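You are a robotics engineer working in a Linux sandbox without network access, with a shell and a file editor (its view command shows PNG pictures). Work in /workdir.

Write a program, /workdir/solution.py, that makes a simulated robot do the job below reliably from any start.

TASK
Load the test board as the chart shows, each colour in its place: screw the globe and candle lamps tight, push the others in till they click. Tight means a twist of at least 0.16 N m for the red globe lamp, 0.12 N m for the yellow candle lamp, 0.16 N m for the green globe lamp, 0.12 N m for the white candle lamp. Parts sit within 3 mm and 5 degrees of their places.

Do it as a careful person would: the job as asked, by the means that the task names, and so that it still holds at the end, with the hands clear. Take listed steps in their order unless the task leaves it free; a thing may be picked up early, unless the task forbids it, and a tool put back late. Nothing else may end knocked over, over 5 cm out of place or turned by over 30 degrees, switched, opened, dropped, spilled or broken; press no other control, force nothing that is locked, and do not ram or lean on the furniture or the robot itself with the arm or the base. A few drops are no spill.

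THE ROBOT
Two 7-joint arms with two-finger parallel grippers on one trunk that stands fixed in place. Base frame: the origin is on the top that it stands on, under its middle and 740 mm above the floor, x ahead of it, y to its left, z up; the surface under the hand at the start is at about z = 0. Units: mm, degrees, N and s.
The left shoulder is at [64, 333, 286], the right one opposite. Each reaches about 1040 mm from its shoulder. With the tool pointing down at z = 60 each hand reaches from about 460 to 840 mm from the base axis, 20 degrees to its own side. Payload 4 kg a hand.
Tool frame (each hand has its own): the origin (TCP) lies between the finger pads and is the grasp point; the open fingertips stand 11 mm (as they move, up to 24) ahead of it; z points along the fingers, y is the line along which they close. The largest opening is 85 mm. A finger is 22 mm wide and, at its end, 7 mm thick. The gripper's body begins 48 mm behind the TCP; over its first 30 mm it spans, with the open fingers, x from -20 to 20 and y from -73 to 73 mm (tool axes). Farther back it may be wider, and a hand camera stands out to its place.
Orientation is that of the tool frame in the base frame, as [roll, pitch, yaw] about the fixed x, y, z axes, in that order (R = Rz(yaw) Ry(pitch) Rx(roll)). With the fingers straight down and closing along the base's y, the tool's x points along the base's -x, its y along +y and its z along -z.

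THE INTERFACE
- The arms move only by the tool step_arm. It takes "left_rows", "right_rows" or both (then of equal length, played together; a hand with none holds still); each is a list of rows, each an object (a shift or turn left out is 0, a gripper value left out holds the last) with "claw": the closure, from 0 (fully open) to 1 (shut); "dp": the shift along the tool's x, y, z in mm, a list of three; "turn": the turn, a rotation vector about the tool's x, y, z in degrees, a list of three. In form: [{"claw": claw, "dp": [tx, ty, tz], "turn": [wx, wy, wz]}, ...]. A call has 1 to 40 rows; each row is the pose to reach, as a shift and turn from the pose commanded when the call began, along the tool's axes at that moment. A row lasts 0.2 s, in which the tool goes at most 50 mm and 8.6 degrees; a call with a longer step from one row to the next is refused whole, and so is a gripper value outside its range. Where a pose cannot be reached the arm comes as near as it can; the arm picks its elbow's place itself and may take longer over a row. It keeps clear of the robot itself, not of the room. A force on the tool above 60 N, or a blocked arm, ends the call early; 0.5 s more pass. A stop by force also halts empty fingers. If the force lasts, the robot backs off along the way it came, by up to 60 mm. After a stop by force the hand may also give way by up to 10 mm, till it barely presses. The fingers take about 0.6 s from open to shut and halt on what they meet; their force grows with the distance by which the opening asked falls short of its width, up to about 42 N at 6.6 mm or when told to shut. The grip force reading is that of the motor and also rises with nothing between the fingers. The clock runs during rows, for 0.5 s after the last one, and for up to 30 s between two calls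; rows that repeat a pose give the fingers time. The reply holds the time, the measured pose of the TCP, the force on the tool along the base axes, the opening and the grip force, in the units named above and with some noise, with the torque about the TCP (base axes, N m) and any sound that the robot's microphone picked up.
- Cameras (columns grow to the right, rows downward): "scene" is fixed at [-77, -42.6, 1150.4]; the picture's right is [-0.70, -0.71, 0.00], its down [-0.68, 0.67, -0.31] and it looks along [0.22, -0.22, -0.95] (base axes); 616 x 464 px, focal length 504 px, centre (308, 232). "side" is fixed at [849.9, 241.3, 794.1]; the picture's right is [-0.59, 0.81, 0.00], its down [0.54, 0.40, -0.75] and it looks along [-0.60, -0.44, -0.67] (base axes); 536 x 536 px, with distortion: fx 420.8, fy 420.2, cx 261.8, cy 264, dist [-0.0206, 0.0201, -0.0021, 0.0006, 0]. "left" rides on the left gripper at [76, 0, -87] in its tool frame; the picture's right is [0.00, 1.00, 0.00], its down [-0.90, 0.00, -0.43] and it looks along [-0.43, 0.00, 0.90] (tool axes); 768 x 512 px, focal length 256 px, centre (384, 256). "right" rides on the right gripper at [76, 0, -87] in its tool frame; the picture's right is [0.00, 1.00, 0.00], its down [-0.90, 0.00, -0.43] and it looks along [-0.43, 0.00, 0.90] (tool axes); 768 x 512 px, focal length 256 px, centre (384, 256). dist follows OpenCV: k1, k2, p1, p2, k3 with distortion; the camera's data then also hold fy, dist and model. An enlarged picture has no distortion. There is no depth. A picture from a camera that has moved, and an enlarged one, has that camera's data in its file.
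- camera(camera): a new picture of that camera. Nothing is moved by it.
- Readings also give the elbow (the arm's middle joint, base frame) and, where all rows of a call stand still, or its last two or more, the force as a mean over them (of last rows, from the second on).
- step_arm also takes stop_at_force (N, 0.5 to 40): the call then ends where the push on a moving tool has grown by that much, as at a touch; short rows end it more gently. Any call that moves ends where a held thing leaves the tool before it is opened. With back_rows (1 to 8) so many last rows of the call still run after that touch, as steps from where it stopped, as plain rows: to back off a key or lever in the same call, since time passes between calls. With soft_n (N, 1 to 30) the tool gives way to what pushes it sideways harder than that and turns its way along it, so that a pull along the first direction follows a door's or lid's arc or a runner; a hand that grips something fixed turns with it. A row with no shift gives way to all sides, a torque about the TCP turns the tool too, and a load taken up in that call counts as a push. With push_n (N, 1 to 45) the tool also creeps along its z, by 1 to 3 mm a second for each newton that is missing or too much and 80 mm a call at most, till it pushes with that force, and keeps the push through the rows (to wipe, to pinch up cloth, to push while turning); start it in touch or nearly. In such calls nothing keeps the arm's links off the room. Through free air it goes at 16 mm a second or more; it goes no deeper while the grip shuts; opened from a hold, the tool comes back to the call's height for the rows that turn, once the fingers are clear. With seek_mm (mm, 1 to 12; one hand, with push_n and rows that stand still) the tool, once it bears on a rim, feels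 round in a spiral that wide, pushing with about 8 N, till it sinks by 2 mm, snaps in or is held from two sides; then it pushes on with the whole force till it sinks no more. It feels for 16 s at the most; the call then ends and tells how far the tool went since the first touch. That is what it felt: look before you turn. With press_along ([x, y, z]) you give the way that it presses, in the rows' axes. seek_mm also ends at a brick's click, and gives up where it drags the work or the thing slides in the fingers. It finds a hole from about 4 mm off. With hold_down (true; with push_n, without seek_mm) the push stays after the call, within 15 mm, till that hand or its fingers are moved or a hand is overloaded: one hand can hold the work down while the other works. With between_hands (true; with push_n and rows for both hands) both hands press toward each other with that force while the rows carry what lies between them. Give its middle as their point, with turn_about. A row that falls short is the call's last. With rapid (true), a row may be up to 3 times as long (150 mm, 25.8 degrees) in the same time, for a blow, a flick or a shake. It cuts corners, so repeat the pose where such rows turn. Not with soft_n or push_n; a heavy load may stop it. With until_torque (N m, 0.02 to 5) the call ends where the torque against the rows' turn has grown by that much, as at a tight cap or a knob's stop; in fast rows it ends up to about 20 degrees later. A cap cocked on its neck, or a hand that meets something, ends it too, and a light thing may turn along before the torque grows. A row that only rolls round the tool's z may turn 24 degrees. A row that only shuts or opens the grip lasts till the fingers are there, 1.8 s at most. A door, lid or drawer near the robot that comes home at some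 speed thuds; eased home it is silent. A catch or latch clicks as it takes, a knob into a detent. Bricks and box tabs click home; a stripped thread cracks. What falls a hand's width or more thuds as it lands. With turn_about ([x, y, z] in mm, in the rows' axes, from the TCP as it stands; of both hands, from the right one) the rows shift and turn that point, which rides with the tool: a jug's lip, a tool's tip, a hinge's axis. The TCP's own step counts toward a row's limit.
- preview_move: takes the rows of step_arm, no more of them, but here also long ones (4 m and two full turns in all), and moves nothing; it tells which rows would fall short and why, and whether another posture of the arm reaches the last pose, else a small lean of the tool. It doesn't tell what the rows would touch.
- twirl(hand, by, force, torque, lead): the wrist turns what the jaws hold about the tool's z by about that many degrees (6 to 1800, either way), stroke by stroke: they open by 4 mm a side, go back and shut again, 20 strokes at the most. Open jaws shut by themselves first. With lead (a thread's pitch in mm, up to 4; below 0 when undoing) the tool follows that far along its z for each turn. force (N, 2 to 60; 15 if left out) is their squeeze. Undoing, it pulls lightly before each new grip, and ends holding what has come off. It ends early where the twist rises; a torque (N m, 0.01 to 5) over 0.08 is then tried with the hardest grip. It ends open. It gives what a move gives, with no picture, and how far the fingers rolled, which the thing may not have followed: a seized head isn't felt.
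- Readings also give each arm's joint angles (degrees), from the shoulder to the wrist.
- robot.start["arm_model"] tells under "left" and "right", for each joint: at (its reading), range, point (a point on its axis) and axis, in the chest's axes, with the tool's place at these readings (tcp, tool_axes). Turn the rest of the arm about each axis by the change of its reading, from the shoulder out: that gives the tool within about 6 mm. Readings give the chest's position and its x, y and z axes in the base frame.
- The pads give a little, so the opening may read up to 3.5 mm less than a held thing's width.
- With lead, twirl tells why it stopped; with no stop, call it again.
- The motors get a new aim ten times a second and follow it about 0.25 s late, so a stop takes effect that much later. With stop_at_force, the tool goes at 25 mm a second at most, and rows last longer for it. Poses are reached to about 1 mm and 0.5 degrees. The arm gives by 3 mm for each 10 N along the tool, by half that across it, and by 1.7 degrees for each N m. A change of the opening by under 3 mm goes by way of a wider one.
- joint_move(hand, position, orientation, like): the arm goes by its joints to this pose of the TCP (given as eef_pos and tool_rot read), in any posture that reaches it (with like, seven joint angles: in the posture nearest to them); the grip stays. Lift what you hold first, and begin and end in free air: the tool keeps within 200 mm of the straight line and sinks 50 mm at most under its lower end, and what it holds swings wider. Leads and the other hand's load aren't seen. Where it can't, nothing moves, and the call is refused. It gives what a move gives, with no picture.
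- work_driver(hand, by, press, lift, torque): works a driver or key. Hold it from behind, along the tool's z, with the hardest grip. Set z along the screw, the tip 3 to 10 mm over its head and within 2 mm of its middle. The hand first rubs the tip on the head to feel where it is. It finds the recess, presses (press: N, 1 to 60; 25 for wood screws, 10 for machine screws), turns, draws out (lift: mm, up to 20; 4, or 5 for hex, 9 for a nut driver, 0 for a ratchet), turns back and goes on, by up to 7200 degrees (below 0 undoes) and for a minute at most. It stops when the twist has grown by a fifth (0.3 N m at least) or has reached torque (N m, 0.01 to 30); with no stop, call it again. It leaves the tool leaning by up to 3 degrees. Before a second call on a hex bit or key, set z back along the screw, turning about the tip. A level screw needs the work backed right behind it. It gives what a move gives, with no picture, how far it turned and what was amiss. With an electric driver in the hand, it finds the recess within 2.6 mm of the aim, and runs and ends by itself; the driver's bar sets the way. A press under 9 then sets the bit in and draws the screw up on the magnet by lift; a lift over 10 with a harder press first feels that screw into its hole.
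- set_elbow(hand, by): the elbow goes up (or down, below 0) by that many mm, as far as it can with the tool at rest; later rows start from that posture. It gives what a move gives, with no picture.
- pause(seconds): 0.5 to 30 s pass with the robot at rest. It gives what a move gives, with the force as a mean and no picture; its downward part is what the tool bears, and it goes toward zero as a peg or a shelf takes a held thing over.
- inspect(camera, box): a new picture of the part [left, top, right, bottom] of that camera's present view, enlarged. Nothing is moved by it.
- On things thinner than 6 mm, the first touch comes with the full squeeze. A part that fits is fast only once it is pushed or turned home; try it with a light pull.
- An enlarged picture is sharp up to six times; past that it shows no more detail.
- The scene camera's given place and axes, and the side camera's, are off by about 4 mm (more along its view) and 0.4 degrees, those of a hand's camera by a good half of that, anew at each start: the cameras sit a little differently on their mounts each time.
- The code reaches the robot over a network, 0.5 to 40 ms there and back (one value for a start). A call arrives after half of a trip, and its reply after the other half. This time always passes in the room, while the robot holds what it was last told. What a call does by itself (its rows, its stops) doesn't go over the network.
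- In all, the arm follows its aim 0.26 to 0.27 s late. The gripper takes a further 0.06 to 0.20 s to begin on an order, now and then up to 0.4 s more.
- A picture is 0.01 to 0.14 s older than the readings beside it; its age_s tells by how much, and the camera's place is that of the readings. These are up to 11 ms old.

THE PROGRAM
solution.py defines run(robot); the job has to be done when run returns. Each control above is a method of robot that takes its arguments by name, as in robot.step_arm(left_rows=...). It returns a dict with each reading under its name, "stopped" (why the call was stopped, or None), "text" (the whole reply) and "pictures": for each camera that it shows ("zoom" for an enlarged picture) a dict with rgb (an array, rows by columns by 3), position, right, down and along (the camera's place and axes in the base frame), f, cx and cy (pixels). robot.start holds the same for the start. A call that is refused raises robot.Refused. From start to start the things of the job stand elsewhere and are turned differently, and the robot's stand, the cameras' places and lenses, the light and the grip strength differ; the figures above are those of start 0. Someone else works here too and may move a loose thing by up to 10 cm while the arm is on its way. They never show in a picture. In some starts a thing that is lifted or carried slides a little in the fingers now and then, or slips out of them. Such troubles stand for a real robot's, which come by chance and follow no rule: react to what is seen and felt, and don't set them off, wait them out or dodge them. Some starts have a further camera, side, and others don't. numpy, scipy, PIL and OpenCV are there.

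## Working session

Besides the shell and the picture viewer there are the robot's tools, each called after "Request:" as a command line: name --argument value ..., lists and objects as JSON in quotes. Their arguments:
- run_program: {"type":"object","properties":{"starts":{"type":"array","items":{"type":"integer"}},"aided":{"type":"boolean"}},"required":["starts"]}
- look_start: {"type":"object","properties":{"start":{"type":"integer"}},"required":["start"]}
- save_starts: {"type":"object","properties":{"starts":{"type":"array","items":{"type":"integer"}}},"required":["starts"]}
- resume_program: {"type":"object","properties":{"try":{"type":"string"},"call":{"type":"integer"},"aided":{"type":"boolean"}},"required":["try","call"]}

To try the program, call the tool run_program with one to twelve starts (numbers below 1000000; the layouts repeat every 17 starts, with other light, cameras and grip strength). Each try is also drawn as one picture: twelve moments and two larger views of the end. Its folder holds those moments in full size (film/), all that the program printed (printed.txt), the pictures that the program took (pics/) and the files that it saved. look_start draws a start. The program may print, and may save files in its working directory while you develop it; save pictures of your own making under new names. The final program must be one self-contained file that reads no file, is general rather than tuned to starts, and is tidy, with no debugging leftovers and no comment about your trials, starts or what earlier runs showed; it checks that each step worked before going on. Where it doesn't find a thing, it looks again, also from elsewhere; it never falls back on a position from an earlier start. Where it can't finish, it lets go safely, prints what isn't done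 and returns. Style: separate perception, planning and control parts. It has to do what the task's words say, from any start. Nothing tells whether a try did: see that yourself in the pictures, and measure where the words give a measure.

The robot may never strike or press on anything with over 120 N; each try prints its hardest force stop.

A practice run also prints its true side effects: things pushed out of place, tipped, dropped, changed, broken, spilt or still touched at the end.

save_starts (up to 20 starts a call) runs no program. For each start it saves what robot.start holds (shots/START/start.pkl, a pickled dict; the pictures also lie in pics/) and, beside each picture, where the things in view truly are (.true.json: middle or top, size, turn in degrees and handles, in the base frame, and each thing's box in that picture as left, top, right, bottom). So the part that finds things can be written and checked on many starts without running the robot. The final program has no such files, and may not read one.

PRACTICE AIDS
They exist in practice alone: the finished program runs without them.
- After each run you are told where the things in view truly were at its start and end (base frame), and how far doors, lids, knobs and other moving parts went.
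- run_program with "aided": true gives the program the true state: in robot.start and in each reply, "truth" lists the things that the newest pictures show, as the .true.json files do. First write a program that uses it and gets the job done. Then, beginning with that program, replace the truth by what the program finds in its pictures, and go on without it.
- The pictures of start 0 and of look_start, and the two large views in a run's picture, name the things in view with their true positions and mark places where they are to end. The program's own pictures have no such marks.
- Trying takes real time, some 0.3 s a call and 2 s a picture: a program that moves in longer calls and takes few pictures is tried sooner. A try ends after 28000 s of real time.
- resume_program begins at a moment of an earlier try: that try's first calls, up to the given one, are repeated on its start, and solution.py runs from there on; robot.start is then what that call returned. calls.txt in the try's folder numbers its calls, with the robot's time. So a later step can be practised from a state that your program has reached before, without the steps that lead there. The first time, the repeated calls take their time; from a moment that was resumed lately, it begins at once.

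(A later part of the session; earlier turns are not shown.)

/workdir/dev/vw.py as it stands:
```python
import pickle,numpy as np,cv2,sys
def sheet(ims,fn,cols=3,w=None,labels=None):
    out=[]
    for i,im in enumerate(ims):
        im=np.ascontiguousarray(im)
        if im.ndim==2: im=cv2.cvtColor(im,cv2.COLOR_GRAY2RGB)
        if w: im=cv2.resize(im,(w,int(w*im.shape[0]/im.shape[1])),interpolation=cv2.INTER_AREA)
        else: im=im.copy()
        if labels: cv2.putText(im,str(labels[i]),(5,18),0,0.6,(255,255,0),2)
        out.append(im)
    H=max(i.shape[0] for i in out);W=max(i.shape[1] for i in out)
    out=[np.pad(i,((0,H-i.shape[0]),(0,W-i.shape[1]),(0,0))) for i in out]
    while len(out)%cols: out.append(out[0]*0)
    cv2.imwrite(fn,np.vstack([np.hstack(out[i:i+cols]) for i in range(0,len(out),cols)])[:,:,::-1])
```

```bash
cd /workdir; cat src/20_view.py src/22_search.py
```

```text
# ======================================================================================
# Perception: pictures
# ======================================================================================

# Each pixel gets one of these labels. Hues: (from, to, least saturation), with the bench's mat at MAT_HUE.
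MAT_HUE, MAT_VALUE = 160.0, 0.5
HUES = {"red": (-12, 15, 0.4), "orange": (16, 39, 0.3), "yellow": (39, 66, 0.35), "green": (90, 146, 0.3),
        "mat": (146, 173, 0.25), "teal": (173, 203, 0.3), "blue": (205, 245, 0.18), "purple": (252, 305, 0.2),
        "pink": (312, 348, 0.13)}
LABEL = {name: i for i, name in enumerate(("hidden", "grey", "white", "black", *HUES, "known"))}


def weights(default=0.0, **by_label):
    """A table of values by label. Hidden pixels count nothing."""
    return np.array([0.0] + [by_label.get(name, default) for name in list(LABEL)[1:]], np.float32)


def to_hsv(rgb):
    return cv2.cvtColor(rgb.astype(np.float32), cv2.COLOR_RGB2HSV)


def camera_pose(picture):
    return pose(picture["position"], np.transpose([picture[k] for k in ("right", "down", "along")]))


@dataclass(eq=False)
class Optics:
    """What has been learnt about a camera: how it sits on its mount, and its colours."""
    mount: np.ndarray       # its given pose on the tool, or in the room
    correction: np.ndarray = field(default_factory=lambda: np.eye(4))
    gains: np.ndarray = field(default_factory=lambda: np.full(3, 1 / 255, np.float32))
    hue_shift: float = 0.0

    def balance(self, pictures):
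        """Sets the gains so that pale things on the mat are neutral and the mat has its usual hue and brightness."""
        rgb = np.vstack([picture[::4, ::4] for picture in pictures]) / 255
        hue, saturation, value = np.moveaxis(to_hsv(rgb), -1, 0)
        mat = (np.abs(hue - MAT_HUE) < 22) & (saturation > 0.35) & (value > 0.2)
        if mat.mean() < 0.01:
            return
        level = np.median(value[mat])
        pale = (saturation < 0.25) & (value > level) & (value < 0.97) & (ndimage.uniform_filter(1.0 * mat, 15) > 0.45)
        white = np.median(rgb[pale] / rgb[pale][:, 1:2], axis=0) if pale.sum() > 30 else np.ones(3)
        self.gains = (MAT_VALUE / level / white / 255).astype(np.float32)
        self.hue_shift = MAT_HUE - np.median(to_hsv(rgb / white)[mat][:, 0])

    def labels(self, rgb):
        hue, saturation, value = np.moveaxis(to_hsv(cv2.GaussianBlur(rgb * self.gains, (0, 0), 0.7)), -1, 0)
        hue = hue + self.hue_shift * (np.abs(hue - MAT_HUE) < 50)
        hue = np.where(hue > 348, hue - 360, hue)
        labels = np.full(hue.shape, LABEL["grey"], np.uint8)
        for name, (low, high, least) in HUES.items():
            labels[(hue >= low) & (hue < high) & (saturation > least)] = LABEL[name]
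        mat = (labels == LABEL["mat"]).astype(np.float32)
        light = (cv2.blur(value * mat, (151, 151)) + 0.02 * MAT_VALUE) / (cv2.blur(mat, (151, 151)) + 0.02)
        labels[(labels == LABEL["grey"]) & (value > 1.33 * light)] = LABEL["white"]
        labels[(value < 0.58 * light) & (value * saturation < 0.065)] = LABEL["black"]
        return labels


class View:
    """A picture with its camera's pose. Fingers and arms in front of the scene are labelled as hidden."""

    def __init__(self, picture, optics, arms=(), tool=np.eye(4), opening=None):
        self.rgb, self.optics, self.tool = picture["rgb"], optics, tool
        self.focal, self.centre = picture["f"], np.array([picture["cx"], picture["cy"]]) - 0.5
        self.size = np.array(self.rgb.shape[1::-1])
        shapes = [solid.corners() for solid in arms]
        for bounds, outline in () if opening is None else hand_parts(opening):
            shapes.append(place(tool, [(x, *p) for x in bounds for p in outline]))
        self.covered = self.stencil(shapes, grow=0.012 * self.focal)
        self.marked = None      # the labels without what the fixtures account for

    @property
    def pose(self):
        return self.tool @ self.optics.mount @ self.optics.correction

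    @property
    def eye(self):
        return self.pose[:3, 3]

    def labels(self):
        return self.optics.labels(self.rgb) * ~self.covered

    def forget_labels(self):
        self.marked = None
        vars(self).pop("labels", None)

    def project(self, points):
        local = place(inverse(self.pose), points)
        return self.centre + self.focal * local[..., :2] / np.maximum(local[..., 2:], 1e-3)

    def pixel_size(self, point):
        """How many mm one pixel spans at a point."""
        return max((point - self.eye) @ self.pose[:3, 2], 1.0) / self.focal

    def stencil(self, shapes, grow=0.0):
        """The pixels that convex shapes, each given by its corners, would cover."""
        mask = np.zeros(self.rgb.shape[:2], np.uint8)
        for corners in shapes:
            corners = corners[place(inverse(self.pose), corners)[:, 2] > 5]
            if len(corners) > 2:
                hull = cv2.convexHull(np.round(np.clip(self.project(corners), -2e4, 2e4)).astype(np.int32))
                cv2.fillConvexPoly(mask, hull, 1)
                if grow:
                    cv2.polylines(mask, [hull], True, 1, int(2 * grow) + 1)
        return mask > 0

    def lookup(self, pixels, image=None):
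        """The labels (or the values of another image) at pixels; 0 outside the picture."""
        image = self.labels if image is None else image
        u, v = np.moveaxis(np.floor(np.clip(pixels, -9, 9999) + 0.5).astype(np.int32), -1, 0)
        inside = (u >= 0) & (v >= 0) & (u < self.size[0]) & (v < self.size[1])
        return image[v * inside, u * inside] * inside

    def tones(self, pixels):
        """Colours at rows of pixels, as brightness and two chroma values that shadows change little."""
        rgb = cv2.remap(self.rgb, pixels.astype(np.float32), None, cv2.INTER_LINEAR) * self.optics.gains
        total = rgb.sum(-1, keepdims=True) + 0.25
        chroma = rgb @ np.array([(1.3, -1.3, 0), (-1.0, -1.0, 2.0)]).T / total
        return np.concatenate([0.8 * np.sqrt(total), chroma], -1)


# ======================================================================================
# Perception: finding things
# ======================================================================================

class Pattern:
    """Points on and around a thing, each with a table of how well the labels suit it."""

    def __init__(self, groups):
        self.points = np.vstack([points for points, _, _ in groups])
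        self.tables = np.vstack([np.tile(table * share / len(points), (len(points), 1)) for points, table, share in groups])
        self.tables /= sum(share for _, _, share in groups)

    def score(self, views, poses, images=None):
        """How well the views agree with the thing in each pose: about 1 if well, 0 or less if not."""
        scores, rows = [], np.arange(len(self.points))
        for some in np.array_split(np.asarray(poses), len(poses) * len(rows) // 200000 + 1):
            points, total, count = place(some, self.points), 0.0, 0.3
            for view, image in zip(views, images or [None] * len(views)):
                labels = view.lookup(view.project(points), image)
                total, count = total + self.tables[rows, labels], count + (labels > 0)
            scores.append((total / count).sum(-1))
        return np.concatenate(scores)


def climb(score, start, spread, pivot=(0, 0, 0), rounds=6):
    """Random search for the best pose near a start. The spread is (x, y, z, turns about them). Returns (score, pose)."""
    random, best = np.random.default_rng(0), start
    for scale in 0.7 ** np.arange(rounds):
        steps = random.normal(size=(120, 6)) * spread * scale
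        steps = np.vstack([steps, -steps])
        centre = place(best, pivot)
        scores = score(nudged(best, steps, centre))
        best = nudged(best, steps[np.argsort(scores)[-15:]].mean(0, keepdims=True), centre)[0]
    return score(best[None])[0], best


def nudged(T, steps, centre):
    """A pose shifted and turned about a centre by each of some steps."""
    turns = Rotation.from_rotvec(steps[:, 3:], degrees=True).as_matrix()
    poses = np.tile(T, (len(steps), 1, 1))
    poses[:, :3, :3] = turns @ T[:3, :3]
    poses[:, :3, 3] = turns @ (T[:3, 3] - centre) + centre + steps[:, :3]
    return poses


def distinct(points, scores, apart, count):
    """Indices of the best-scoring points that lie apart from each other."""
    scores, picked = np.array(scores, float), []
    while len(picked) < count and scores.max(initial=-np.inf) > -np.inf:
        picked.append(scores.argmax())
        scores[norm(points - points[picked[-1]]) < apart] = -np.inf
    return picked


def rectangle(half, z, step=25.0, centre=(0, 0)):
    """Points round a level rectangle."""
    xs, ys = (spaced(-h, h, step) for h in half)
    rim = np.vstack([grid(xs, ys[[0, -1]]), grid(xs[[0, -1]], ys[1:-1])]) + centre
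    return np.column_stack([rim, np.full(len(rim), z)])


def socket_rim(number, inset=0.0, count=32):
    """Points round the top edge of a socket in the board's frame, with the outward direction at each."""
    kind, x, y = SOCKETS[number]
    if kind.lead:
        around = np.radians(np.arange(count) * 360 / count)
        outward = rim = np.column_stack([np.cos(around), np.sin(around)])
    else:
        outward = np.repeat([(1, 0), (0, 1), (-1, 0), (0, -1)], count // 4, axis=0)
        rim = outward + outward[:, ::-1] * np.tile(np.linspace(-0.75, 0.75, count // 4), 4)[:, None]
    points = rim * np.subtract(kind.socket_half, inset) + (x, y)
    return np.column_stack([points, np.full(count, kind.socket_top)]), np.column_stack([outward, np.zeros(count)])


PALE = weights(-0.5, grey=1, white=1, black=0.5, mat=-1)
MAT = weights(0, grey=-0.5, white=-0.5, mat=1)
WHITE, NOT_WHITE = weights(-0.3, white=1, mat=-1), weights(0, grey=1, black=1, white=-1, mat=-1)
SOCKET_TOPS = [(np.vstack([socket_rim(i, 3, 8)[0] for i in range(len(SOCKETS))]), WHITE, 1)]
BOARD = Pattern(SOCKET_TOPS + [(rectangle(np.subtract(BOARD_HALF, 6), BOARD_TOP, 40), NOT_WHITE, 0.7),
                               (grid([0], np.arange(-160, 161, 40), [BOARD_TOP]), NOT_WHITE, 0.3),
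                               (rectangle(np.add(BOARD_HALF, 12), 10, 40), MAT, 1)])
CHART = Pattern([(place(SHEET, rectangle((141, 203), 0, 40, (156, 0))), weights(-0.5, white=1, grey=0.3, mat=-1), 1),
                 (place(SHEET, np.array([(x, y, 0) for x, y in CHART_CELLS])), weights(1, white=0, grey=0, mat=-1), 1),
                 (place(SHEET, grid([-10], np.arange(-200, 201, 40), [5])), MAT, 0.5),
                 (place(SHEET, grid(np.arange(15, 100, 20), (-220, 220), [0])), MAT, 0.5)])
CRATE = Pattern([(rectangle(np.subtract(CRATE_HALF, 8), CRATE_TOP), weights(-1, red=1), 1),
                 (rectangle(np.subtract(CRATE_HALF, 20), 5, 40), weights(-1, red=1), 0.5),
                 (rectangle(np.add(CRATE_HALF, 14), CRATE_TOP), weights(0.6, red=-1), 0.5)])
CARRIER = Pattern([(rectangle(np.subtract(CARRIER_HALF, 6), CARRIER_TOP), PALE, 1),
                   (rectangle(np.add(CARRIER_HALF, 7), CARRIER_TOP / 2), MAT, 1),
                   (np.array([(x, y, 10) for x, y, _ in CARRIER_HOLDERS]), weights(0, black=1), 0.2)])


def find_upright(pattern, views, xs, ys, yaws, least, count=1):
    """The poses of things that stand flat on the bench, searched on a grid of places and headings."""
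    centres = grid(xs, ys, [0])
    poses = np.tile([turn(UP * yaw) for yaw in yaws], (len(centres), 1, 1))
    poses[:, :3, 3] = np.repeat(centres, len(yaws), axis=0)
    seeds = poses[distinct(poses[:, :3, 3], pattern.score(views, poses), 60, count + 3)]
    fits = [climb(lambda some: pattern.score(views, some), T, (10, 10, 0, 0, 0, 5)) for T in seeds]
    best = distinct(np.array([T[:3, 3] for _, T in fits]), [score for score, _ in fits], 120, count)
    return [fits[i][1] for i in best if fits[i][0] > least]


def find_fixtures(world, views):
    """Looks for the board, the chart and the crate where they are not yet known."""
    if world.board is None:
        world.board = next(iter(find_upright(BOARD, views, range(180, 440, 20), range(-500, 501, 20),
                                             range(-30, 31, 10), 0.35)), None)
    if world.board is None:
        return
    y = int(world.board[1, 3])
    if world.chart is None:
        world.chart = next(iter(find_upright(CHART, views, range(480, 680, 20), range(y - 500, y + 500, 20),
                                             range(-30, 31, 10), 0.35)), None)
    if world.crate is None:
        world.crate = next(iter(find_upright(CRATE, views, range(400, 700, 30), range(y - 600, y + 600, 30),
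                                             range(-90, 90, 22), 0.35)), None)


def find_carriers(world, views):
    y = int(world.board[1, 3])
    ys = [v for v in range(y - 560, y + 561, 25) if abs(v - y) > BOARD_HALF[1]]
    found = find_upright(CARRIER, views, range(120, 500, 25), ys, range(-90, 90, 20), 0.4, count=2)
    both_ways = [np.array([T, T @ turn(UP * 180)]) for T in found]
    world.carriers = [poses[CARRIER.score(views, poses).argmax()] for poses in both_ways]


def read_chart(world, views):
    """Gives each lamp the socket at whose place the chart draws its colour. Returns whether all are clear."""
    patch = grid((-4, 0, 4), (-4, 0, 4), [0])
    sheet = (world.chart @ SHEET)[None]
    facing = [view for view in views if angle_between(view.eye - sheet[0, :3, 3], sheet[0, :3, 2]) < 72]
    for kind in KINDS if facing else ():
        lamps = [lamp for lamp in world.lamps if lamp.kind is kind]
        orders = list(itertools.permutations(i for i, socket in enumerate(SOCKETS) if socket[0] is kind))
        scores = [Pattern([(patch + (*CHART_CELLS[i], 0), weights(0, **{lamp.colour: 1}), 1)
                           for lamp, i in zip(lamps, order)]).score(facing, sheet)[0] for order in orders]
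        if np.ptp(scores) > 0.2:
            for lamp, number in zip(lamps, orders[np.argmax(scores)]):
                lamp.socket = number
    return all(lamp.socket is not None for lamp in world.lamps)


NEUTRALS = {"white": dict(white=1, grey=0.6, black=-0.2), "black": dict(white=-0.3, grey=0.5, black=1),
            "metal": dict(white=0.5, grey=0.5, black=0.5, mat=-0.6), "mirror": dict(white=0.4, grey=0.4, black=0.4, mat=-0.1)}


@functools.lru_cache(maxsize=None)
def suits(finish, colour):
    """How well each label suits a piece of a lamp. Glossy lamps blend their colour with that of the mat."""
    if finish == "own" and colour in HUES:
        low, high = sorted((HUES[colour][0], MAT_HUE))
        table = {name: 0.3 for name, hues in HUES.items() if low < hues[0] < high and colour != "pink"}
        table.update({"white": 0.1, "grey": 0, "known": -0.5, colour: 1})
    else:
        table = {colour: 0.1, "known": -0.1, **NEUTRALS[colour if finish == "own" else finish]}
    return weights(-0.2, **{"mat": -1, **table, **({TWIN[colour]: -0.6} if finish == "own" else {})})


def mark_known(view, world):
    """The labels of a view, with those that the bench's fixtures account for changed to known or hidden."""
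    labels = view.labels.copy()
    neutral = np.isin(labels, [LABEL[name] for name in ("grey", "white", "black")])

    def covers(T, solids, grow=4.0):
        corners = [place(T, solid.corners()) for solid in solids] if T is not None else []
        return view.stencil(corners, min(grow / view.pixel_size(corners[0][0]), 20)) if corners else False

    rays = grid(*map(np.arange, labels.shape))[:, ::-1] - view.centre
    rays = np.column_stack([rays, np.full(len(rays), view.focal)]) @ view.pose[:3, :3].T
    x, y = (view.eye[:2] + rays[:, :2] * view.eye[2] / np.maximum(-rays[:, 2:], 1e-6)).T.reshape(2, *labels.shape)
    known = (x < BENCH_X[0] + 8) | (x > BENCH_X[1] - 8) | (np.abs(y - world.board[1, 3]) > BENCH_HALF_WIDTH - 8)
    known |= covers(world.board, BOARD_SOLIDS) & (labels != LABEL["white"])
    for carrier in world.carriers:
        known |= covers(carrier, CARRIER_SOLIDS) & (labels == LABEL["grey"])
    labels[neutral & (known | covers(world.board, SOCKET_SOLIDS, 2.0))] = LABEL["known"]
    hidden = covers(world.crate, CRATE_SOLIDS, 8.0) & (neutral | (labels == LABEL["red"]))
    hidden |= covers(np.eye(4), POST_SOLIDS + world.columns) & (neutral | (labels == LABEL["blue"]))
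    hidden |= covers(world.chart, CHART_SOLIDS) & (labels != LABEL["mat"])
    return labels * ~hidden
```

```bash
cd /workdir; cat src/24_fit.py src/26_lamps.py src/28_measure.py
```

```text
# ======================================================================================
# Perception: measuring by edges
# ======================================================================================

MOUNT_SHIFT, MOUNT_TURN = 2.0, 0.3      # about how far a camera sits off its given pose
DOUBTFUL, LIKELY, SURE, CERTAIN = 0.22, 0.4, 0.65, 0.95     # merits of a lamp's pose
POOR_FIT, FAIR_FIT = 0.16, 0.26                 # share of an outline that lies on edges
ABSENT = -0.3                                   # how well a view suits a lamp that is not there
CLEAR_PLUG = 4.5                                # by how much the best turn of a plug outdoes the others


@dataclass(eq=False)
class Edges:
    """Points of a model's outline in one view, and where along their normals the picture has its edges."""
    view: View
    points: np.ndarray
    normals: np.ndarray
    found: np.ndarray       # pixels
    strength: np.ndarray    # 0 where no edge was found, up to 1
    pixel_size: float

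    def misses(self, T):
        """How far the outline of the model in a pose lies from the edges, in mm."""
        return ((self.view.project(place(T, self.points)) - self.found) * self.normals).sum(-1) * self.pixel_size

    def agreement(self, T):
        """For each point, from 0 to 1: whether the outline of the model in a pose lies on an edge."""
        return self.strength * np.exp(-(self.misses(T) / (0.5 + 0.5 * self.pixel_size)) ** 2)

    def residuals(self, T):
        misses = self.misses(T) / (0.2 + 0.35 * self.pixel_size)
        return 0.4 * self.strength * misses / (1 + 0.25 * misses ** 2) ** 0.25


def find_edges(view, T, points, normals, reach, rate):
    """Searches across an outline, up to a reach in mm. rate(step in tone, label inside, label outside) is 0 to 1."""
    pixel_size = view.pixel_size(place(T, points.mean(0)))
    pace = float(np.clip(0.15 / pixel_size, 0.5, 1.5))
    half = int(max(reach / pixel_size, 1.5) / pace) + 4
    offsets = np.arange(-half, half + 1) * pace
    pixels = view.project(place(T, points))
    lines = pixels[:, None] + offsets[:, None] * normals[:, None]
    aside = normals[:, None, ::-1] * (1, -1) * pace * 1.5
    tones = sum(view.tones(lines + k * aside) for k in (-1, 0, 1)) / 3
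    steps = -4.0 * ndimage.gaussian_filter1d(tones, 1.6, axis=1, order=1, mode="nearest")
    size = norm(steps)
    peaks = (size >= np.roll(size, 1, 1)) & (size > np.roll(size, -1, 1)) & (np.abs(offsets) <= (half - 3) * pace)
    apart = max(2.0, 4 * pace) * normals[:, None]
    ratings = peaks * rate(steps, view.lookup(lines - apart), view.lookup(lines + apart))
    best = (ratings * np.exp(-0.7 * (offsets / offsets[-4]) ** 2)).argmax(1).clip(1, 2 * half - 1)
    rows = np.arange(len(points))
    before, at, after = (size[rows, best + k] for k in (-1, 0, 1))
    shift = offsets[best] + pace * np.clip(0.5 * (before - after) / np.minimum(before - 2 * at + after, -1e-9), -1, 1)
    return Edges(view, points, normals, pixels + shift[:, None] * normals, ratings[rows, best], pixel_size)


def in_sight(view, points, obstacles, margin=2.0):
    """Whether points lie in the picture with nothing in front of them."""
    pixels = view.project(points)
    around = pixels[:, None] + (3 + margin / view.pixel_size(points.mean(0))) * grid((-1, 1), (-1, 1))
    seen = (view.lookup(around) > 0).all(1)
    if seen.any():
        seen[seen] = ~obstacles.hides(view.eye, points[seen] + 2.5 * unit(view.eye - points[seen]))
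    return seen


def face_edges(view, T, points, outward, reach, ground=None):
    """The edges of a pale face in the x-y plane of a pose, near points of its outline. A label may be
    given for the ground against which it stands."""
    pixels = view.project(place(T, points))
    normals = unit(view.project(place(T, points + np.cross(UP, outward))) - pixels)[:, ::-1] * (1, -1)
    normals *= np.sign((normals * (view.project(place(T, points + outward)) - pixels)).sum(1, keepdims=True))

    def rate(step, inside, outside):
        return np.tanh(np.maximum(step[..., 0] - 0.02, 0) / 0.12) * (ground is None or outside == ground)

    return find_edges(view, T, points, normals, reach, rate)


def socket_edges(view, board, obstacles, reach):
    """The far edges and the sides of the sockets' tops; in steep views their near edges too."""
    points, outward = (np.vstack(parts) for parts in zip(*map(socket_rim, range(len(SOCKETS)))))
    sight = unit(points - place(inverse(board), view.eye))
    seen = in_sight(view, place(board, points), obstacles) & (sight[:, 2] < -0.6)
    if seen.sum() < 40:
        return None
    edges = face_edges(view, board, points[seen], outward[seen], reach)
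    wall = np.maximum(-(sight * outward)[seen].sum(1), 0) * 20 / edges.pixel_size
    edges.strength *= np.where((wall > 0.5) & (wall < 6), 0.2, 1.0)
    return edges


def calibrate(world, views):
    """Fits the board's pose, and how each camera sits on its mount, to the edges of the sockets."""
    cameras = list({view.optics: None for view in views})
    start, obstacles = world.board, Obstacles(world.solids(board=False))
    tops = Pattern(SOCKET_TOPS)

    def apply(values):
        for optics, v in zip(cameras, values[3:].reshape(-1, 6)):
            optics.correction = pose(v[:3] * MOUNT_SHIFT) @ turn(v[3:] * MOUNT_TURN)
        return start @ flat_pose(*values[:3])

    values = np.r_[np.zeros(3), np.ravel([np.r_[c.correction[:3, 3] / MOUNT_SHIFT, turn_vector(c.correction) / MOUNT_TURN]
                                          for c in cameras])]
    boards = [climb(lambda some: tops.score([view], some), start, (4, 4, 0, 0, 0, 0.3), rounds=5)[1] for view in views]
    for reach in (3.0, 2.0, 1.2, 1.0):
        edges = [e for view, board in zip(views, boards) if (e := socket_edges(view, board, obstacles, reach))]

        def residuals(v):
            board = apply(v)
            return np.concatenate([v[:3] / 50, v[3:]] + [e.residuals(board) for e in edges])

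        values = least_squares(residuals, values, max_nfev=10).x
        boards = [apply(values)] * len(views)
    world.board = boards[0]


def measure_chart(world, views):
    """Fits the chart's pose to the lower edge and the sides of its sheet."""
    parts = [(grid([SHEET_X[0]], np.arange(-200, 201, 10), [0]), -X_AXIS)]
    parts += [(grid(np.arange(15, 130, 8), [side * SHEET_HALF_WIDTH], [0]), side * Y_AXIS) for side in (1, -1)]
    points = np.vstack([some for some, _ in parts])
    outward = np.vstack([np.tile(way, (len(some), 1)) for some, way in parts])
    obstacles = Obstacles(world.columns)
    for reach in (14.0, 7.0, 3.0):
        sheet = world.chart @ SHEET
        facing = [view for view in views if place(inverse(sheet), view.eye)[2] > 30]
        edges = [face_edges(view, sheet, points[seen], outward[seen], reach, LABEL["mat"]) for view in facing
                 if (seen := in_sight(view, place(sheet, points), obstacles)).sum() > 10]

        def residuals(v):
            return np.concatenate([v / 3] + [e.residuals(world.chart @ flat_pose(*v) @ SHEET) for e in edges])

        world.chart = world.chart @ flat_pose(*least_squares(residuals, np.zeros(3), max_nfev=15).x)


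def lamp_edges(view, lamp, T, obstacles, reach):
    """The edges along the outline of a lamp and between its pieces of different finish."""
    hulls = []
    for piece in lamp.kind.pieces:
        pixels = view.project(place(T, piece.corners))
        order = cv2.convexHull(pixels.astype(np.float32), returnPoints=False)[:, 0]
        order = np.append(order, order[0])
        sides = np.diff(pixels[order], axis=0)
        hulls.append((piece, order, pixels[order], norm(sides), unit(sides)[:, ::-1] * (1, -1)))
    pixel_size, eye_height = view.pixel_size(place(T, lamp.kind.heart)), place(inverse(T), view.eye)[2]
    found = []
    for piece, order, pixels, lengths, normals in hulls:
        ends = np.r_[0, np.cumsum(lengths)]
        along = np.arange(0, ends[-1], max(1.5 / pixel_size, 2.0))
        points = np.column_stack([np.interp(along, ends, c) for c in piece.corners[order].T])
        outward = normals[np.searchsorted(ends, along, "right") - 1]
        beyond = view.project(place(T, points)) + outward * 0.4 / pixel_size
        shown = np.ones(len(points), bool)
        for other, _, rim, _, rim_normals in hulls:
            low, high = other.corners[:, 2].min(), other.corners[:, 2].max()
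            in_front = eye_height > low if low > piece.corners[0, 2] else eye_height < high
            if other is not piece and (in_front or other.finish == piece.finish):
                shown &= (beyond @ rim_normals.T - (rim[:-1] * rim_normals).sum(1)).max(1) > 0
        table = suits(piece.finish, lamp.colour)
        found.append((points[shown], outward[shown], np.tile(table, (shown.sum(), 1))))
    points, normals, tables = (np.vstack(parts) for parts in zip(*found))
    seen = in_sight(view, place(T, points), obstacles, 0.5)
    if seen.sum() < 12:
        return None
    rows, tables = np.arange(seen.sum())[:, None], tables[seen]

    def rate(step, inside, outside):
        plausible = np.clip(0.6 + 0.55 * tables[rows, inside], 0, 1) * np.where(tables[rows, outside] == 1, 0.45, 1)
        return np.tanh(np.maximum(norm(step) - 0.025, 0) / 0.1) * plausible * (outside > 0) * (inside > 0)

    return find_edges(view, T, points[seen], normals[seen], reach, rate)


def fit_lamp(lamp, views, start, obstacles, spread, reaches=(6, 4, 2.5, 1.5, 1), axes=np.eye(3)):
    """Fits a lamp's outline to its edges. The spread tells how far the start may be off, along and about
    some axes, at the lamp's heart. Returns (share of the outline that lies on an edge, pose)."""
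    centre, values, edges = place(start, lamp.kind.heart), np.zeros(6), []

    def moved(v):
        return pose(axes @ (v * spread)[:3]) @ turn(axes @ (v * spread)[3:], centre) @ start

    for reach in reaches:
        edges = [e for view in views if (e := lamp_edges(view, lamp, moved(values), obstacles, reach))]
        if not edges:
            return 0.0, start

        def residuals(v):
            T = moved(v)
            return np.concatenate([v] + [e.residuals(T) for e in edges])

        values = least_squares(residuals, values, max_nfev=6).x
    T = moved(values)
    return np.concatenate([e.agreement(T) for e in edges]).mean(), T


def visible_labels(lamp, T, view, obstacles):
    """(finish, label) at points on the side of a lamp that faces a camera; none if half of it is out of sight."""
    points, normals, finishes = lamp.kind.surface
    points = place(T, points)
    facing = (normals @ T[:3, :3].T * unit(view.eye - points)).sum(1) > 0.35
    seen = facing & in_sight(view, points, obstacles, 0.5)
    return list(zip(finishes[seen], view.lookup(view.project(points[seen])))) if seen.sum() > 0.5 * facing.sum() else []


def colour_lead(lamp, T, views, obstacles):
    """How much better views suit a lamp's own colour than its twin's: from about -1.5 to 1.5."""
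    lead = suits("own", lamp.colour) - suits("own", TWIN[lamp.colour])
    votes = [lead[label] for view in views for finish, label in visible_labels(lamp, T, view, obstacles) if finish == "own"]
    return sum(votes) / (len(votes) + 5)


def obstacles_around(world, lamp):
    return Obstacles(world.solids(without=[lamp]) + world.columns)


class LampSearch:
    """Finds the pose of a lamp in some views: coarsely by their labels, then finely by their edges."""

    def __init__(self, world, lamp, views):
        self.world, self.lamp, self.kind, self.images = world, lamp, lamp.kind, {}
        others = [place(other.pose, piece.corners) for other in world.lamps
                  if other is not lamp and other.pose is not None for piece in other.kind.pieces]
        for view in views:
            if view.marked is None:
                view.marked = mark_known(view, world)
            self.images[view] = view.marked * ((view.marked == LABEL["mat"]) | ~view.stencil(others, 2.0))
        self.obstacles = obstacles_around(world, lamp)
        self.tables = np.array([suits(finish, lamp.colour) for finish in self.kind.surface[2]])

    def best_views(self, point, count=6):
        views = [view for view, image in self.images.items() if view.lookup(view.project(point[None]), image)[0]]
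        return sorted(views, key=lambda view: view.pixel_size(point))[:count]

    def match(self, poses, views):
        """The lamp's area in the pictures, weighted by how well the labels suit it."""
        points, normals, _ = self.kind.surface
        points, total, count = place(poses, points), 0.0, 1.0
        for view in views:
            labels = view.lookup(view.project(points), self.images[view])
            towards = np.einsum("nij,ni->nj", poses[:, :3, :3], unit(view.eye - points[:, 0]))
            total += 4 * (self.tables[np.arange(len(normals)), labels] * np.maximum(towards @ normals.T, 0)).mean(1)
            count += (labels > 0).mean(1)
        return total / count - 0.05 * np.maximum(-points[..., 2].min(1), 0)

    def seeds(self, centre, reach):
        """Points at which several views show the lamp's colour."""
        if centre is None:
            xs, ys = spaced(*BENCH_X, 7), self.world.board[1, 3] + spaced(-BENCH_HALF_WIDTH, BENCH_HALF_WIDTH, 7)
        else:
            xs, ys = (c + spaced(-reach, reach, 5) for c in centre[:2])
        zs = np.arange(9, 90, 13)
        cells = grid(xs, ys, zs)
        table = np.maximum(suits("own", self.lamp.colour), -0.4)
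        labels = np.array([view.lookup(view.project(cells), image) for view, image in self.images.items()])
        votes = table[labels].sum(0) / ((labels > 0).sum(0) + 1.5)
        around = ndimage.gaussian_filter(votes.reshape(len(xs), len(ys), len(zs)), (1.5, 1.5, 0.7)).ravel()
        cells, votes = cells[votes > 0.12], (votes + 0.5 * around)[votes > 0.12]
        return cells[distinct(cells, votes, 15, 6 if self.lamp.colour in HUES else 30)]

    def guesses(self, seeds):
        """A few likely standing poses and a few likely other ones, with the lamp's heart near a seed."""
        rolls = (0, 90) if self.kind is TUBE else (0,)
        turns = np.array([turn(UP * yaw) @ turn(Y_AXIS * tilt) @ turn(UP * roll)
                          for tilt in (0, 35, 60, 80, 100, 125) for yaw in range(0, 360, 24) for roll in rolls])
        poses = np.tile(turns, (len(seeds), 1, 1, 1))
        poses[..., :3, 3] = seeds[:, None] - turns[:, :3, :3] @ self.kind.heart
        poses[:, turns[:, 2, 2] > 0.99, 2, 3] = 2.0
        poses[..., 2, 3] -= np.minimum(place(poses, self.kind.surface[0])[..., 2].min(-1), 0)
        scores = np.concatenate([self.match(some, self.best_views(seed) or self.images) for seed, some in zip(seeds, poses)])
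        poses = poses.reshape(-1, 4, 4)
        ends, standing = np.hstack([poses[:, :3, 3], place(poses, UP * self.kind.length)]), poses[:, 2, 2] > 0.99
        seat = raised(self.world.seat(self.lamp), 3)
        return ([seat] * bool(norm(seeds - place(seat, self.kind.heart)).min() < 30)
                + [poses[group][i] for group, count in ((standing, 3), (~standing, 5))
                   for i in distinct(ends[group], scores[group], 0.5 * self.kind.length, count)])

    def refine(self, guess):
        """Returns (merit, pose) for the best pose near a guess. The merit of a true pose is about 1."""
        views, leans = self.best_views(place(guess, self.kind.heart)), guess[2, 2] < 0.99
        if len(views) < 2:
            return 0.0, guess
        T = climb(lambda poses: self.match(poses, views), guess, (4, 4, 3, 10 * leans, 10 * leans, 12),
                  self.kind.heart, rounds=4)[1]
        fit, T = fit_lamp(self.lamp, views, T, self.obstacles, (5, 5, 5, 15 * leans, 15 * leans, 15))
        points = place(T, self.kind.surface[0])
        gap = min(self.obstacles.distance(points).min(), points[:, 2].min())
        gap *= norm(T[:3, 3] - self.world.seat(self.lamp)[:3, 3]) > 12
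        unlikely = 0.03 * max(-4 - gap, gap - 5, 0) + 0.06 * leans + 0.3 / len(views)
        unlikely += np.clip(0.1 - colour_lead(self.lamp, T, views, self.obstacles), 0, 0.8)
        return fit + 0.7 * self.match(T[None], views)[0] - unlikely, straightened(T, self.kind.heart)

    def find(self, centre=None, reach=130.0):
        """Returns (merit, pose) for the best pose anywhere on the bench, or near a point."""
        best, seeds = (0.0, None), self.seeds(centre, reach)
        for guess in [self.lamp.pose] * (self.lamp.pose is not None) + (self.guesses(seeds) if len(seeds) else []):
            best = max(best, self.refine(guess), key=first)
            if best[0] > CERTAIN:
                break
        return best


def well_seen(view, points):
    """Whether a view shows points clearly, from near enough and from above."""
    around = view.project(points)[:, None] + 15 / view.pixel_size(points.mean(0)) * grid((-1, 1), (-1, 1))
    steep = angle_between(view.eye - points, UP) < 58
    return (view.lookup(around) > 0).all(1) & steep & (place(inverse(view.pose), points)[:, 2] < 600)


def presence(world, lamp, view):
    """How well a view shows a lamp where it is thought to be: about 1 if it is there, below 0 if not,
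    and 0 if that place is out of sight."""
    labels = visible_labels(lamp, lamp.pose, view, obstacles_around(world, lamp))
    return np.mean([suits(finish, lamp.colour)[label] for finish, label in labels] or [0.0])


def measure_lamp(world, lamp, views):
    """Refines the pose of a lamp on the bench from close views. Returns (quality of the fit, pose).
    The quality is no better than what the newest view shows."""
    obstacles, leans = obstacles_around(world, lamp), 12.0 * (not stands(lamp.pose))
    roll = 0.0 if lamp.kind.lead else 1.0 if lamp.kind.plug_top else 15.0
    quality, T = fit_lamp(lamp, views, lamp.pose, obstacles, (4, 4, 3, leans, leans, roll), axes=lamp.pose[:3, :3])
    newest = lamp_edges(views[-1], lamp, T, obstacles, 1.0)
    return min(quality, 1.5 * newest.agreement(T).mean()) if newest else quality, straightened(T, lamp.kind.heart)


def plug_points(lamp):
    points = lamp.kind.surface[0]
    return place(lamp.pose, points[(points[:, 2] > 3) & (points[:, 2] < lamp.kind.plug_top)][:12])


def find_plug(lamp, T, views, obstacles):
    """Turns a round lamp about its axis until its plug fits the views. Returns (how clear that is, pose)."""
    def score(S):
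        edges = [e for view in views if (e := lamp_edges(view, lamp, S, obstacles, 0.8))]
        return sum((e.agreement(S) - 0.3)[e.points[:, 2] < lamp.kind.plug_top].sum() for e in edges)

    yaws = np.arange(0, 180, 7.5)
    scores = ndimage.gaussian_filter1d([score(T @ turn(UP * yaw)) for yaw in yaws], 0.7, mode="wrap")
    best = yaws[scores.argmax()]
    T = fit_lamp(lamp, views, T @ turn(UP * best), obstacles, (0.3, 0.3, 0.3, 0, 0, 10), (1, 0.8, 0.8), T[:3, :3])[1]
    return scores.max() - scores[np.abs(wrap(yaws - best, 180)) > 25].max(), T


def measure_held(world, lamp, view, held):
    """Refines the pose of a held lamp in the tool's frame. Returns (quality of the fit, pose).
    The lamp is taken to have slid or swung between the pads only if the view clearly says so."""
    obstacles, T, axes = Obstacles(world.solids(without=[lamp])), view.tool @ held, view.tool[:3, :3]
    ways = [(0.05, UP)] + [(0.09, axes[:, 2])] * bool(axes[2, 2] > -0.95)
    starts = [(doubt, pose(way * slide) @ T) for doubt, way in ways for slide in (-12, -9, -6, -3, 3, 6, 9, 12)]
    starts += [(0.12, turn(axes[:, 1] * angle, view.tool[:3, 3]) @ T) for angle in (-14, -9, -4, 4, 9, 14)]
    fits = []
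    for doubt, start in [(0.0, T)] + starts:
        spread, reaches = ((0.7, 0.3, 1, 0.5, 1, 0.7), (2, 1)) if doubt else ((0.5, 0.3, 0.5, 0.5, 0.7, 0.7), (1.5, 1, 1))
        quality, S = fit_lamp(lamp, [view], start, obstacles, spread, reaches, axes)
        edges = lamp_edges(view, lamp, S, obstacles, 1.0)
        fits.append((len(edges.points) if edges else 0, doubt, quality, S))
    most = max(map(first, fits)) + 30
    _, _, quality, S = max(fits, key=lambda fit: (fit[2] - POOR_FIT) * fit[0] / most - 0.8 * fit[1])
    return quality, inverse(view.tool) @ S


def stands_there(world, lamp, view):
    """Whether a view shows a lamp in its socket upright and as deep as it is thought to be."""
    obstacles = obstacles_around(world, lamp)
    there, _ = fit_lamp(lamp, [view], lamp.pose, obstacles, (0.5, 0.5, 0.7, 0.7, 0.7, 3), (1.5, 1, 1))
    quality, T = fit_lamp(lamp, [view], lamp.pose, obstacles, (0.5, 0.5, 6, 1.5, 1.5, 3))
    if there > max(0.85 * quality, POOR_FIT):
        return True
    return quality > POOR_FIT and norm(T[:3, 3] - lamp.pose[:3, 3]) < 4.5 and angle_between(T[:3, 2], UP) < 4
```

```bash
cd /workdir; cat dev/tail_log.py dev/build.sh dev/ed.py dev/job.py; ls dev runs
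```

```text
# ---- development logging (not part of the final program) ----
import pickle, time, traceback
np.set_printoptions(precision=1, suppress=True, linewidth=200)
_out = open('dev.txt', 'w', buffering=1); _print = print; _S = dict(n=0, t=0, truth={}, tag='', log=[], cell=None)
def dev(*a): _out.write(f"[{_S['n']} {_S['t']:.0f}s] " + ' '.join(str(x) for x in a) + '\n')
def print(*a): dev('PRINT', *a); _print(*a)
class _Proxy:
    def __init__(s, r): s.r = r; s.start = r.start; s.Refused = r.Refused; s.last = dict(r.start); s.truth(r.start)
    def truth(s, o):
        for t in o.get('truth', []):
            if t['name'].endswith('lamp'): _S['truth'][t['name'].split()[0]] = dict(t, n=_S['n'])
    def __getattr__(s, name):
        def f(**k):
            if _S['t'] > 1700: raise RuntimeError('dev time limit')
            try: o = getattr(s.r, name)(**k)
            except s.r.Refused as e: dev('REFUSED', name, e); raise
            _S['n'] += 1; _S['t'] = o.get('t', _S['t']); s.last.update(o); s.truth(o)
            if name == 'preview_move':
                if 'every row is in reach' not in o['text']: dev('    PREVIEW', list(k)[0][0], len(list(k.values())[0]), o['text'][:260].replace('\n', ' | '))
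                return o
            odd = {a: str(b)[:200] for a, b in o.items() if not a.startswith(('left_', 'right_', 'chest', 'truth', 'pictures', 'text', 'stopped')) and a not in ('t', 'taken') and 'allow a turn' not in a and 'times; it has' not in a}
            opts = {a: (np.round(b, 2) if not isinstance(b, str) else b) for a, b in k.items() if not a.endswith('rows')}
            side = 'left' if 'left_rows' in k else 'right' if 'right_rows' in k else None
            if side and (opts or odd or o['stopped'] or 'claw' in k[side + '_rows'][0]):
                dev('   ', side[0], len(k[side + '_rows']), opts, 'p', o[side + '_eef_pos'], 'w', o[side + '_width'], 'F', o[side + '_contact_force'], 'Tz', o[side + '_torque'][2], (o['stopped'] or '')[11:80], {a[:24]: b for a, b in odd.items()} or '')
            elif odd: dev('   ', name, odd)
            if o.get('pictures') and name in ('camera', 'inspect'):
                key, p = list(o['pictures'].items())[0]; c = _S['cell']
                _S['log'].append(dict(n=_S['n'], key=key, cam=k['camera'], box=k.get('box'), tag=_S['tag'], pic={a: b for a, b in p.items() if a != 'rgb'},
                    state={a: b for a, b in s.last.items() if a not in ('pictures', 'arm_model', 'text')}, lamps={l.colour: l.pose for l in c.world.lamps},
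                    held=_S.get('loader') and _S['loader'].load and (_S['loader'].load.lamp.colour, _S['loader'].load.held, _S['loader'].load.hold.width)))
            return o
        return f
def _err(lamp, T):
    t = _S['truth'].get(lamp.colour)
    if T is None: return 'None'
    s = f"tip {T[:3, 3]} tilt {angle_between(T[:3, 2], UP):.1f} yaw {heading(T[:3, 0]):.1f}"
    if t:
        c = lamp.kind.corners; s += f" ERR({_S['n'] - t['n']}) {place(T, (c.min(0) + c.max(0)) / 2) - t['centre']} tilt {t.get('tilt')} dyaw {wrap(heading(T[:3, 0]) - t['yaw'], 180):.1f}"
    return s
def _wrap(owner, name, after=None, tag=False):
    g = owner if isinstance(owner, dict) else None; f = g[name] if g else getattr(owner, name)
    def w(*a, **k):
        old = _S['tag']; t = time.process_time()
        if tag: _S['tag'] = name + ''.join(':' + x.colour for x in a if isinstance(x, Lamp)); dev('>>', _S['tag'])
        try: r = f(*a, **k)
        finally: _S['tag'] = old
        if after and (m := after(r, *a, **k)): dev('  ', name, m, f'cpu {time.process_time() - t:.1f}')
        return r
    g.__setitem__(name, w) if g else setattr(owner, name, w)
_G = globals()
for _c, _names in ((Scout, 'survey board_views read_chart find_again examine check_board'), (Loader, 'pick carry plug_in start_thread screw_home reach_round confirm set_down recover')):
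    for _n in _names.split(): _wrap(_c, _n, tag=True)
_wrap(Cell, '__init__', lambda r, s, robot: _S.update(cell=s)); _wrap(Loader, '__init__', lambda r, s, *a: _S.update(loader=s))
_wrap(_G, 'calibrate', lambda r, w, v: f"{w.board[:2, 3]} {heading(w.board[:3, 0]):.2f} " + ' '.join(f'{k}{o.correction[:3, 3]}{turn_vector(o.correction)}' for k, o in _S['cell'].eyes.optics.items()))
_wrap(LampSearch, 'find', lambda r, s, *a: f"{s.lamp.colour} {r[0]:.2f} {_err(s.lamp, r[1])}")
_wrap(_G, 'measure_lamp', lambda r, w, l, v, *a, **k: f"{l.colour} {len(v)} q {r[0]:.2f} {_err(l, r[1])}")
_wrap(_G, 'measure_held', lambda r, w, l, v, h, *a, **k: f"{l.colour} q {r[0]:.2f} d {r[1][:3, 3] - h[:3, 3]} {turn_vector(r[1] @ inverse(h))} {_err(l, v.tool @ r[1])}")
_wrap(_G, 'find_plug', lambda r, l, *a: f'{l.colour} {r[0]:.1f} {_err(l, r[1])}')
_wrap(Hand, 'swing_to', lambda r, s, *a: f'{s.side} {s.tool[:3, 3]}')
_wrap(_G, 'stands_there', lambda r, w, l, v, *a, **k: f"{l.colour} {r} {_err(l, l.pose)}")
_wrap(_G, 'presence', lambda r, w, l, v: r != 0 and r < 0.1 and f"{l.colour} {r:.2f} {_err(l, l.pose)}")
_wrap(_G, 'plan_transfer', lambda r, *a, **k: r and f"{r.side} {'socket' if r.into_socket else r.target[:3, 3]} lean {r.grip.lean:.0f} w {r.grip.hold.width} open {r.grip.opening} at {r.grip.tool[:3, 3]} cost {r.cost:.1f}" or 'None')
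_wrap(Hand, 'twist_further', lambda r, *a: f'{r:.2f}')
_wrap(Loader, 'enter', lambda r, s, T: f'{r:.1f} off {s.load.pose[:2, 3] - T[:2, 3]}')
_run = run
def run(robot):
    try: _run(_Proxy(robot))
    except Exception: dev(traceback.format_exc()); _print(traceback.format_exc()[-600:])
    finally:
        w = _S['cell'].world; dev('END cpu', round(time.process_time()))
        pickle.dump(dict(log=_S['log'], start={k: v for k, v in robot.start.items() if k != 'pictures'}, world=(w.board, w.chart, w.crate, w.carriers), sockets={l.colour: l.socket for l in w.lamps},
                         optics={k: vars(o) for k, o in _S['cell'].eyes.optics.items()}), open('job.pkl', 'wb'))
#!/bin/bash
# usage: dev/build.sh [dev tail files]
cd /workdir; cat src/*.py "$@" > solution.py; cat src/*.py > dev/sol.py; python -c "import ast;ast.parse(open('/workdir/solution.py').read())"; wc -l solution.py
def sub(p,*pairs):
    p='/workdir/'+p; s=open(p).read()
    for a,b in pairs:
        assert s.count(a)==1,(p,a,s.count(a)); s=s.replace(a,b)
    open(p,'w').write(s)
def between(p,a,b,new):
    "replace from a (inclusive) up to b (exclusive; None = end)"
    p='/workdir/'+p; s=open(p).read(); assert s.count(a)==1,(p,a,s.count(a)); i=s.index(a); k=len(s) if b is None else s.index(b,i+1)
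    open(p,'w').write(s[:i]+new+s[k:])
from data import *
from sol import *
import sol, os
np.set_printoptions(precision=1,suppress=True,linewidth=200)
class J:
    def __init__(s,run):
        s.dir=f'/workdir/runs/{run}'; s.D=D=pickle.load(open(s.dir+'/job.pkl','rb')); s.log=D['log']; s.by={l['n']:l for l in s.log}
        s.M={k:ArmModel(D['start'],k) for k in SIDES}; s.w=w=World([s.M[k].column for k in SIDES]); w.board,w.chart,w.crate,w.carriers=D['world']
        s.op={k:Optics(**{'mount':HAND_CAMERA if k!='scene' else camera_pose([l for l in s.log if l['cam']=='scene'][0]['pic']),**v}) for k,v in D['optics'].items()}; s.L={l.colour:l for l in w.lamps}
        for l,f in zip(s.log,[f for f in sorted(glob.glob(s.dir+'/pics/*.png'),key=lambda f:int(os.path.basename(f).split('_')[0])) if '/000_' not in f]): l['file']=f
        for l in w.lamps: l.socket=D['sockets'][l.colour]
    def rgb(s,l): return cv2.imread(l['file'])[:,:,::-1].copy()
    def view(s,n):
        l=s.by[n]; st=l['state']; c=l['cam']; arms=[]
        for k in SIDES:
            so=s.M[k].solids(np.array(st[k+'_joint angles'])); arms+=so if k!=c else so[:2]
        v=View(dict(l['pic'],rgb=s.rgb(l)),s.op[c],arms,*((tool_of(st,c),min(st[c+'_width'],85)) if c!='scene' else ())); v.n=n; v.cam=c; v.l=l
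        if c!='scene': v.reading=tool_of(st,c)
        return v
    def at(s,n):
        for l in s.w.lamps: l.pose=s.by[n]['lamps'][l.colour]
    def truth(s,n,col):
        for t in s.by[n]['state'].get('truth',[]):
            if t['name'].startswith(col) and t['name'].endswith('lamp'): return t
    def true_pose(s,n,col):
        t=s.truth(n,col); k=s.L[col].kind
        return t and flat_pose(*t['centre'][:2],t['yaw'],t['foot_top_z'][0])
def crop_on(v,lamp,T,draw=True,size=384,edges=None,pad=8):
    px=v.project(place(T,lamp.kind.corners)); c=(px.min(0)+px.max(0))/2; k=size/(np.ptp(px,axis=0).max()+2*pad/v.pixel_size(T[:3,3]))
    M=np.array([[k,0,size/2-k*c[0]],[0,k,size/2-k*c[1]]]); a=cv2.warpAffine(v.rgb,M,(size,size),flags=cv2.INTER_CUBIC)
    if draw:
        for pc in lamp.kind.pieces:
            h=cv2.convexHull((((v.project(place(T,pc.corners))-c)*k+size/2)*16).astype(np.int32)); cv2.polylines(a,[h],True,(255,0,255),1,cv2.LINE_AA,4)
    if edges:
        for p,w in zip(edges.found,edges.strength):
            q=((p-c)*k+size/2).round().astype(int); cv2.circle(a,tuple(map(int,q)),1,(255,255,0) if w>.3 else (255,0,0),-1)
    return a
dev:
board0.npy
brief.sh
build.sh
c1.py
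c2.py
cl.sh
ctx.sh
data.py
e1.py
ed.py
f1.py
f2.py
g1.py
g2.py
g3.py
g4.py
g5.py
h1.py
h2.py
h3.py
h4.py
h5.py
h6.py
h7.py
job.py
k1.py
k2.py
k3.py
k4.py
m1.py
p1.py
p2.py
p3.py
p4.py
p5.py
p6.py
pp.sh
q1.py
q2.py
q3.py
q4.py
q5.py
q6.py
q7.py
s1.py
sol.py
t1.py
t2.py
t3.py
t4.py
tail_log.py
tail_probe.py
tail_quiet.py
tail_survey.py
tr.py
two.sh
undefined.py
v1.py
vw.py
xlib.py

runs:
002_start0
004_start0
005_start0
006_start0
007_start0
008_start1
008_start3
008_start5
008_start6
009_start1
009_start11
009_start12
009_start14
009_start15
009_start16
009_start3
009_start4
009_start5
009_start6
009_start8
009_start9
010_start0
011_start1
011_start11
011_start16
011_start4
012_start16
013_start18
013_start19
013_start20
013_start22
013_start23
013_start24
013_start25
013_start26
013_start29
013_start30
013_start31
013_start32
015_start39
016_start34
016_start35
016_start37
016_start38
016_start40
016_start43
016_start44
016_start45
016_start46
016_start48
016_start49
016_start50
```

```bash
cd /workdir; ls runs/016_start50 | head -20; cat dev/q7.py; cat dev/tr.py; cat dev/data.py; tail -5 runs/016_start50/printed.txt
```

```text
calls.txt
dev.txt
film
film.png
job.pkl
pics
printed.txt
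solution.py
from job import *
np.set_printoptions(precision=2)
for run in sys.argv[1:]:
    j=J(run); R={s:[] for s in SIDES}
    for l in j.log:
        if l['cam']=='scene': continue
        M=inverse(tool_of(l['state'],l['cam']))@camera_pose(l['pic']); R[l['cam']].append(np.r_[M[:3,3]-HAND_CAMERA[:3,3],turn_vector(inverse(HAND_CAMERA)@M),l['n'],l['pic'].get('age_s',0)])
    for s in SIDES:
        a=np.array(R[s]); m=np.median(a[:,:6],0); d=norm(a[:,:3]-m[:3]); e=norm(a[:,3:6]-m[3:]); k=np.argsort(-d)[:4]
        print(run,s,'median',m,'p50/p90',np.percentile(d,[50,90]),np.percentile(e,[50,90]),'worst',[(int(a[i,6]),round(float(d[i]),1),round(float(e[i]),2)) for i in k])
l=j.by[357] if 357 in j.by else j.log[-1]; print(l['pic'].keys(), l['state']['left_eef_pos'])
"tr.py RUN: changes of the true places of lamps that are not held"
from job import *
for run in sys.argv[1:]:
    j=J(run); last={}; o=[]
    for l in j.log:
        for t in l['state'].get('truth',[]):
            if not t['name'].endswith('lamp'): continue
            c=t['name'].split()[0]; p=np.array(t['centre'])
            if l['held'] and l['held'][0]==c: last.pop(c,None); continue
            if c in last and norm(p-last[c][0])>4 and not l['tag'].startswith('confirm'):
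                s=l['cam'] if l['cam'] in SIDES else 'left'
                o.append(f"  {last[c][2]}->{l['n']} {l['tag']} {c} {last[c][0]} t{last[c][1]} -> {p} t{t['tilt']}  hand {np.array(l['state'][s+'_eef_pos'])}")
            last[c]=(p,t['tilt'],l['n'])
    print(run); print('\n'.join(o))
import sys; sys.path.insert(0,'/workdir/dev')
import pickle,glob,json,re,time
import numpy as np, cv2
from vw import sheet
def load(run):
    return pickle.load(open(f'/workdir/runs/{run}/log.pkl','rb'))
def runs(n): return sorted([p.split('/')[-2] for p in glob.glob(f'/workdir/runs/{n}_start*/log.pkl')],key=lambda s:int(s.split('start')[1]))
def truth(D):
    T={}
    for l in D['log']:
        for t in l['state'].get('truth',[]):
            k=t['name'].split()[0] if t['name'].endswith('lamp') else t['name']+(str(t['centre'][1]) if 'carrier' in t['name'] else '')
            T[k]=t
    return T
def proj(p,X):
    d=np.atleast_2d(X)-p['position']; z=d@p['along']
    return np.c_[p['cx']+p['f']*(d@p['right'])/z,p['cy']+p['f']*(d@p['down'])/z],z
from scipy.spatial.transform import Rotation as Rot
def tool_of(st,s):
    import sol
    return sol.pose(st[s+'_eef_pos'],Rot.from_euler('xyz',st[s+'_tool_rot'],degrees=True).as_matrix())
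def views_of(D,filt=lambda l:True):
    import sol
    op={c:sol.Optics(sol.HAND_CAMERA if c!='scene' else sol.camera_pose([l for l in D['log'] if l['cam']=='scene'][0]['pic'])) for c in('left','right','scene')}; models={s:sol.ArmModel(D['start'],s) for s in sol.SIDES}
    for c in op: op[c].balance([l['pic']['rgb'] for l in D['log'] if l['cam']==c and l['box'] is None][:3])
    V=[]
    for l in D['log']:
        if not filt(l): continue
        st=l['state']; c=l['cam']; arms=[]
        for s in sol.SIDES:
            so=models[s].solids(np.array(st[s+'_joint angles'])); arms+=so if s!=c else so[:2]
        v=sol.View(l['pic'],op[c],arms,*((tool_of(st,c),st[c+'_width']) if c!='scene' else ()))
        v.tag=l['tag']; v.cam=c; V.append(v)
    return V
PAL=np.array([(60,40,60),(128,128,128),(255,255,255),(0,0,0),(255,0,0),(255,140,0),(255,255,0),(0,255,0),(0,90,60),(0,230,255),(0,0,255),(150,0,220),(255,150,200),(90,70,20)],np.uint8)
def draw_lamp(im,view,lamp,T,col=(255,255,0)):
    import sol
    for pc in lamp.kind.pieces:
        h=cv2.convexHull((view.project(sol.place(T,pc.corners))*16).astype(np.int32)); cv2.polylines(im,[h],True,col,1,cv2.LINE_AA,4)
def lamp_err(lamp,T,t):
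    import sol
    c=lamp.kind.corners; mid=sol.place(T,(c.min(0)+c.max(0))/2)
    return mid-t['centre'], sol.angle_between(T[:3,2],sol.UP), t.get('tilt',0)
Setback: the arm fell short of a pose.
Setback: the arm fell short of a pose.
Setback: the arm fell short of a pose.
Setback: the arm fell short of a pose.
All lamps are in their sockets.
```

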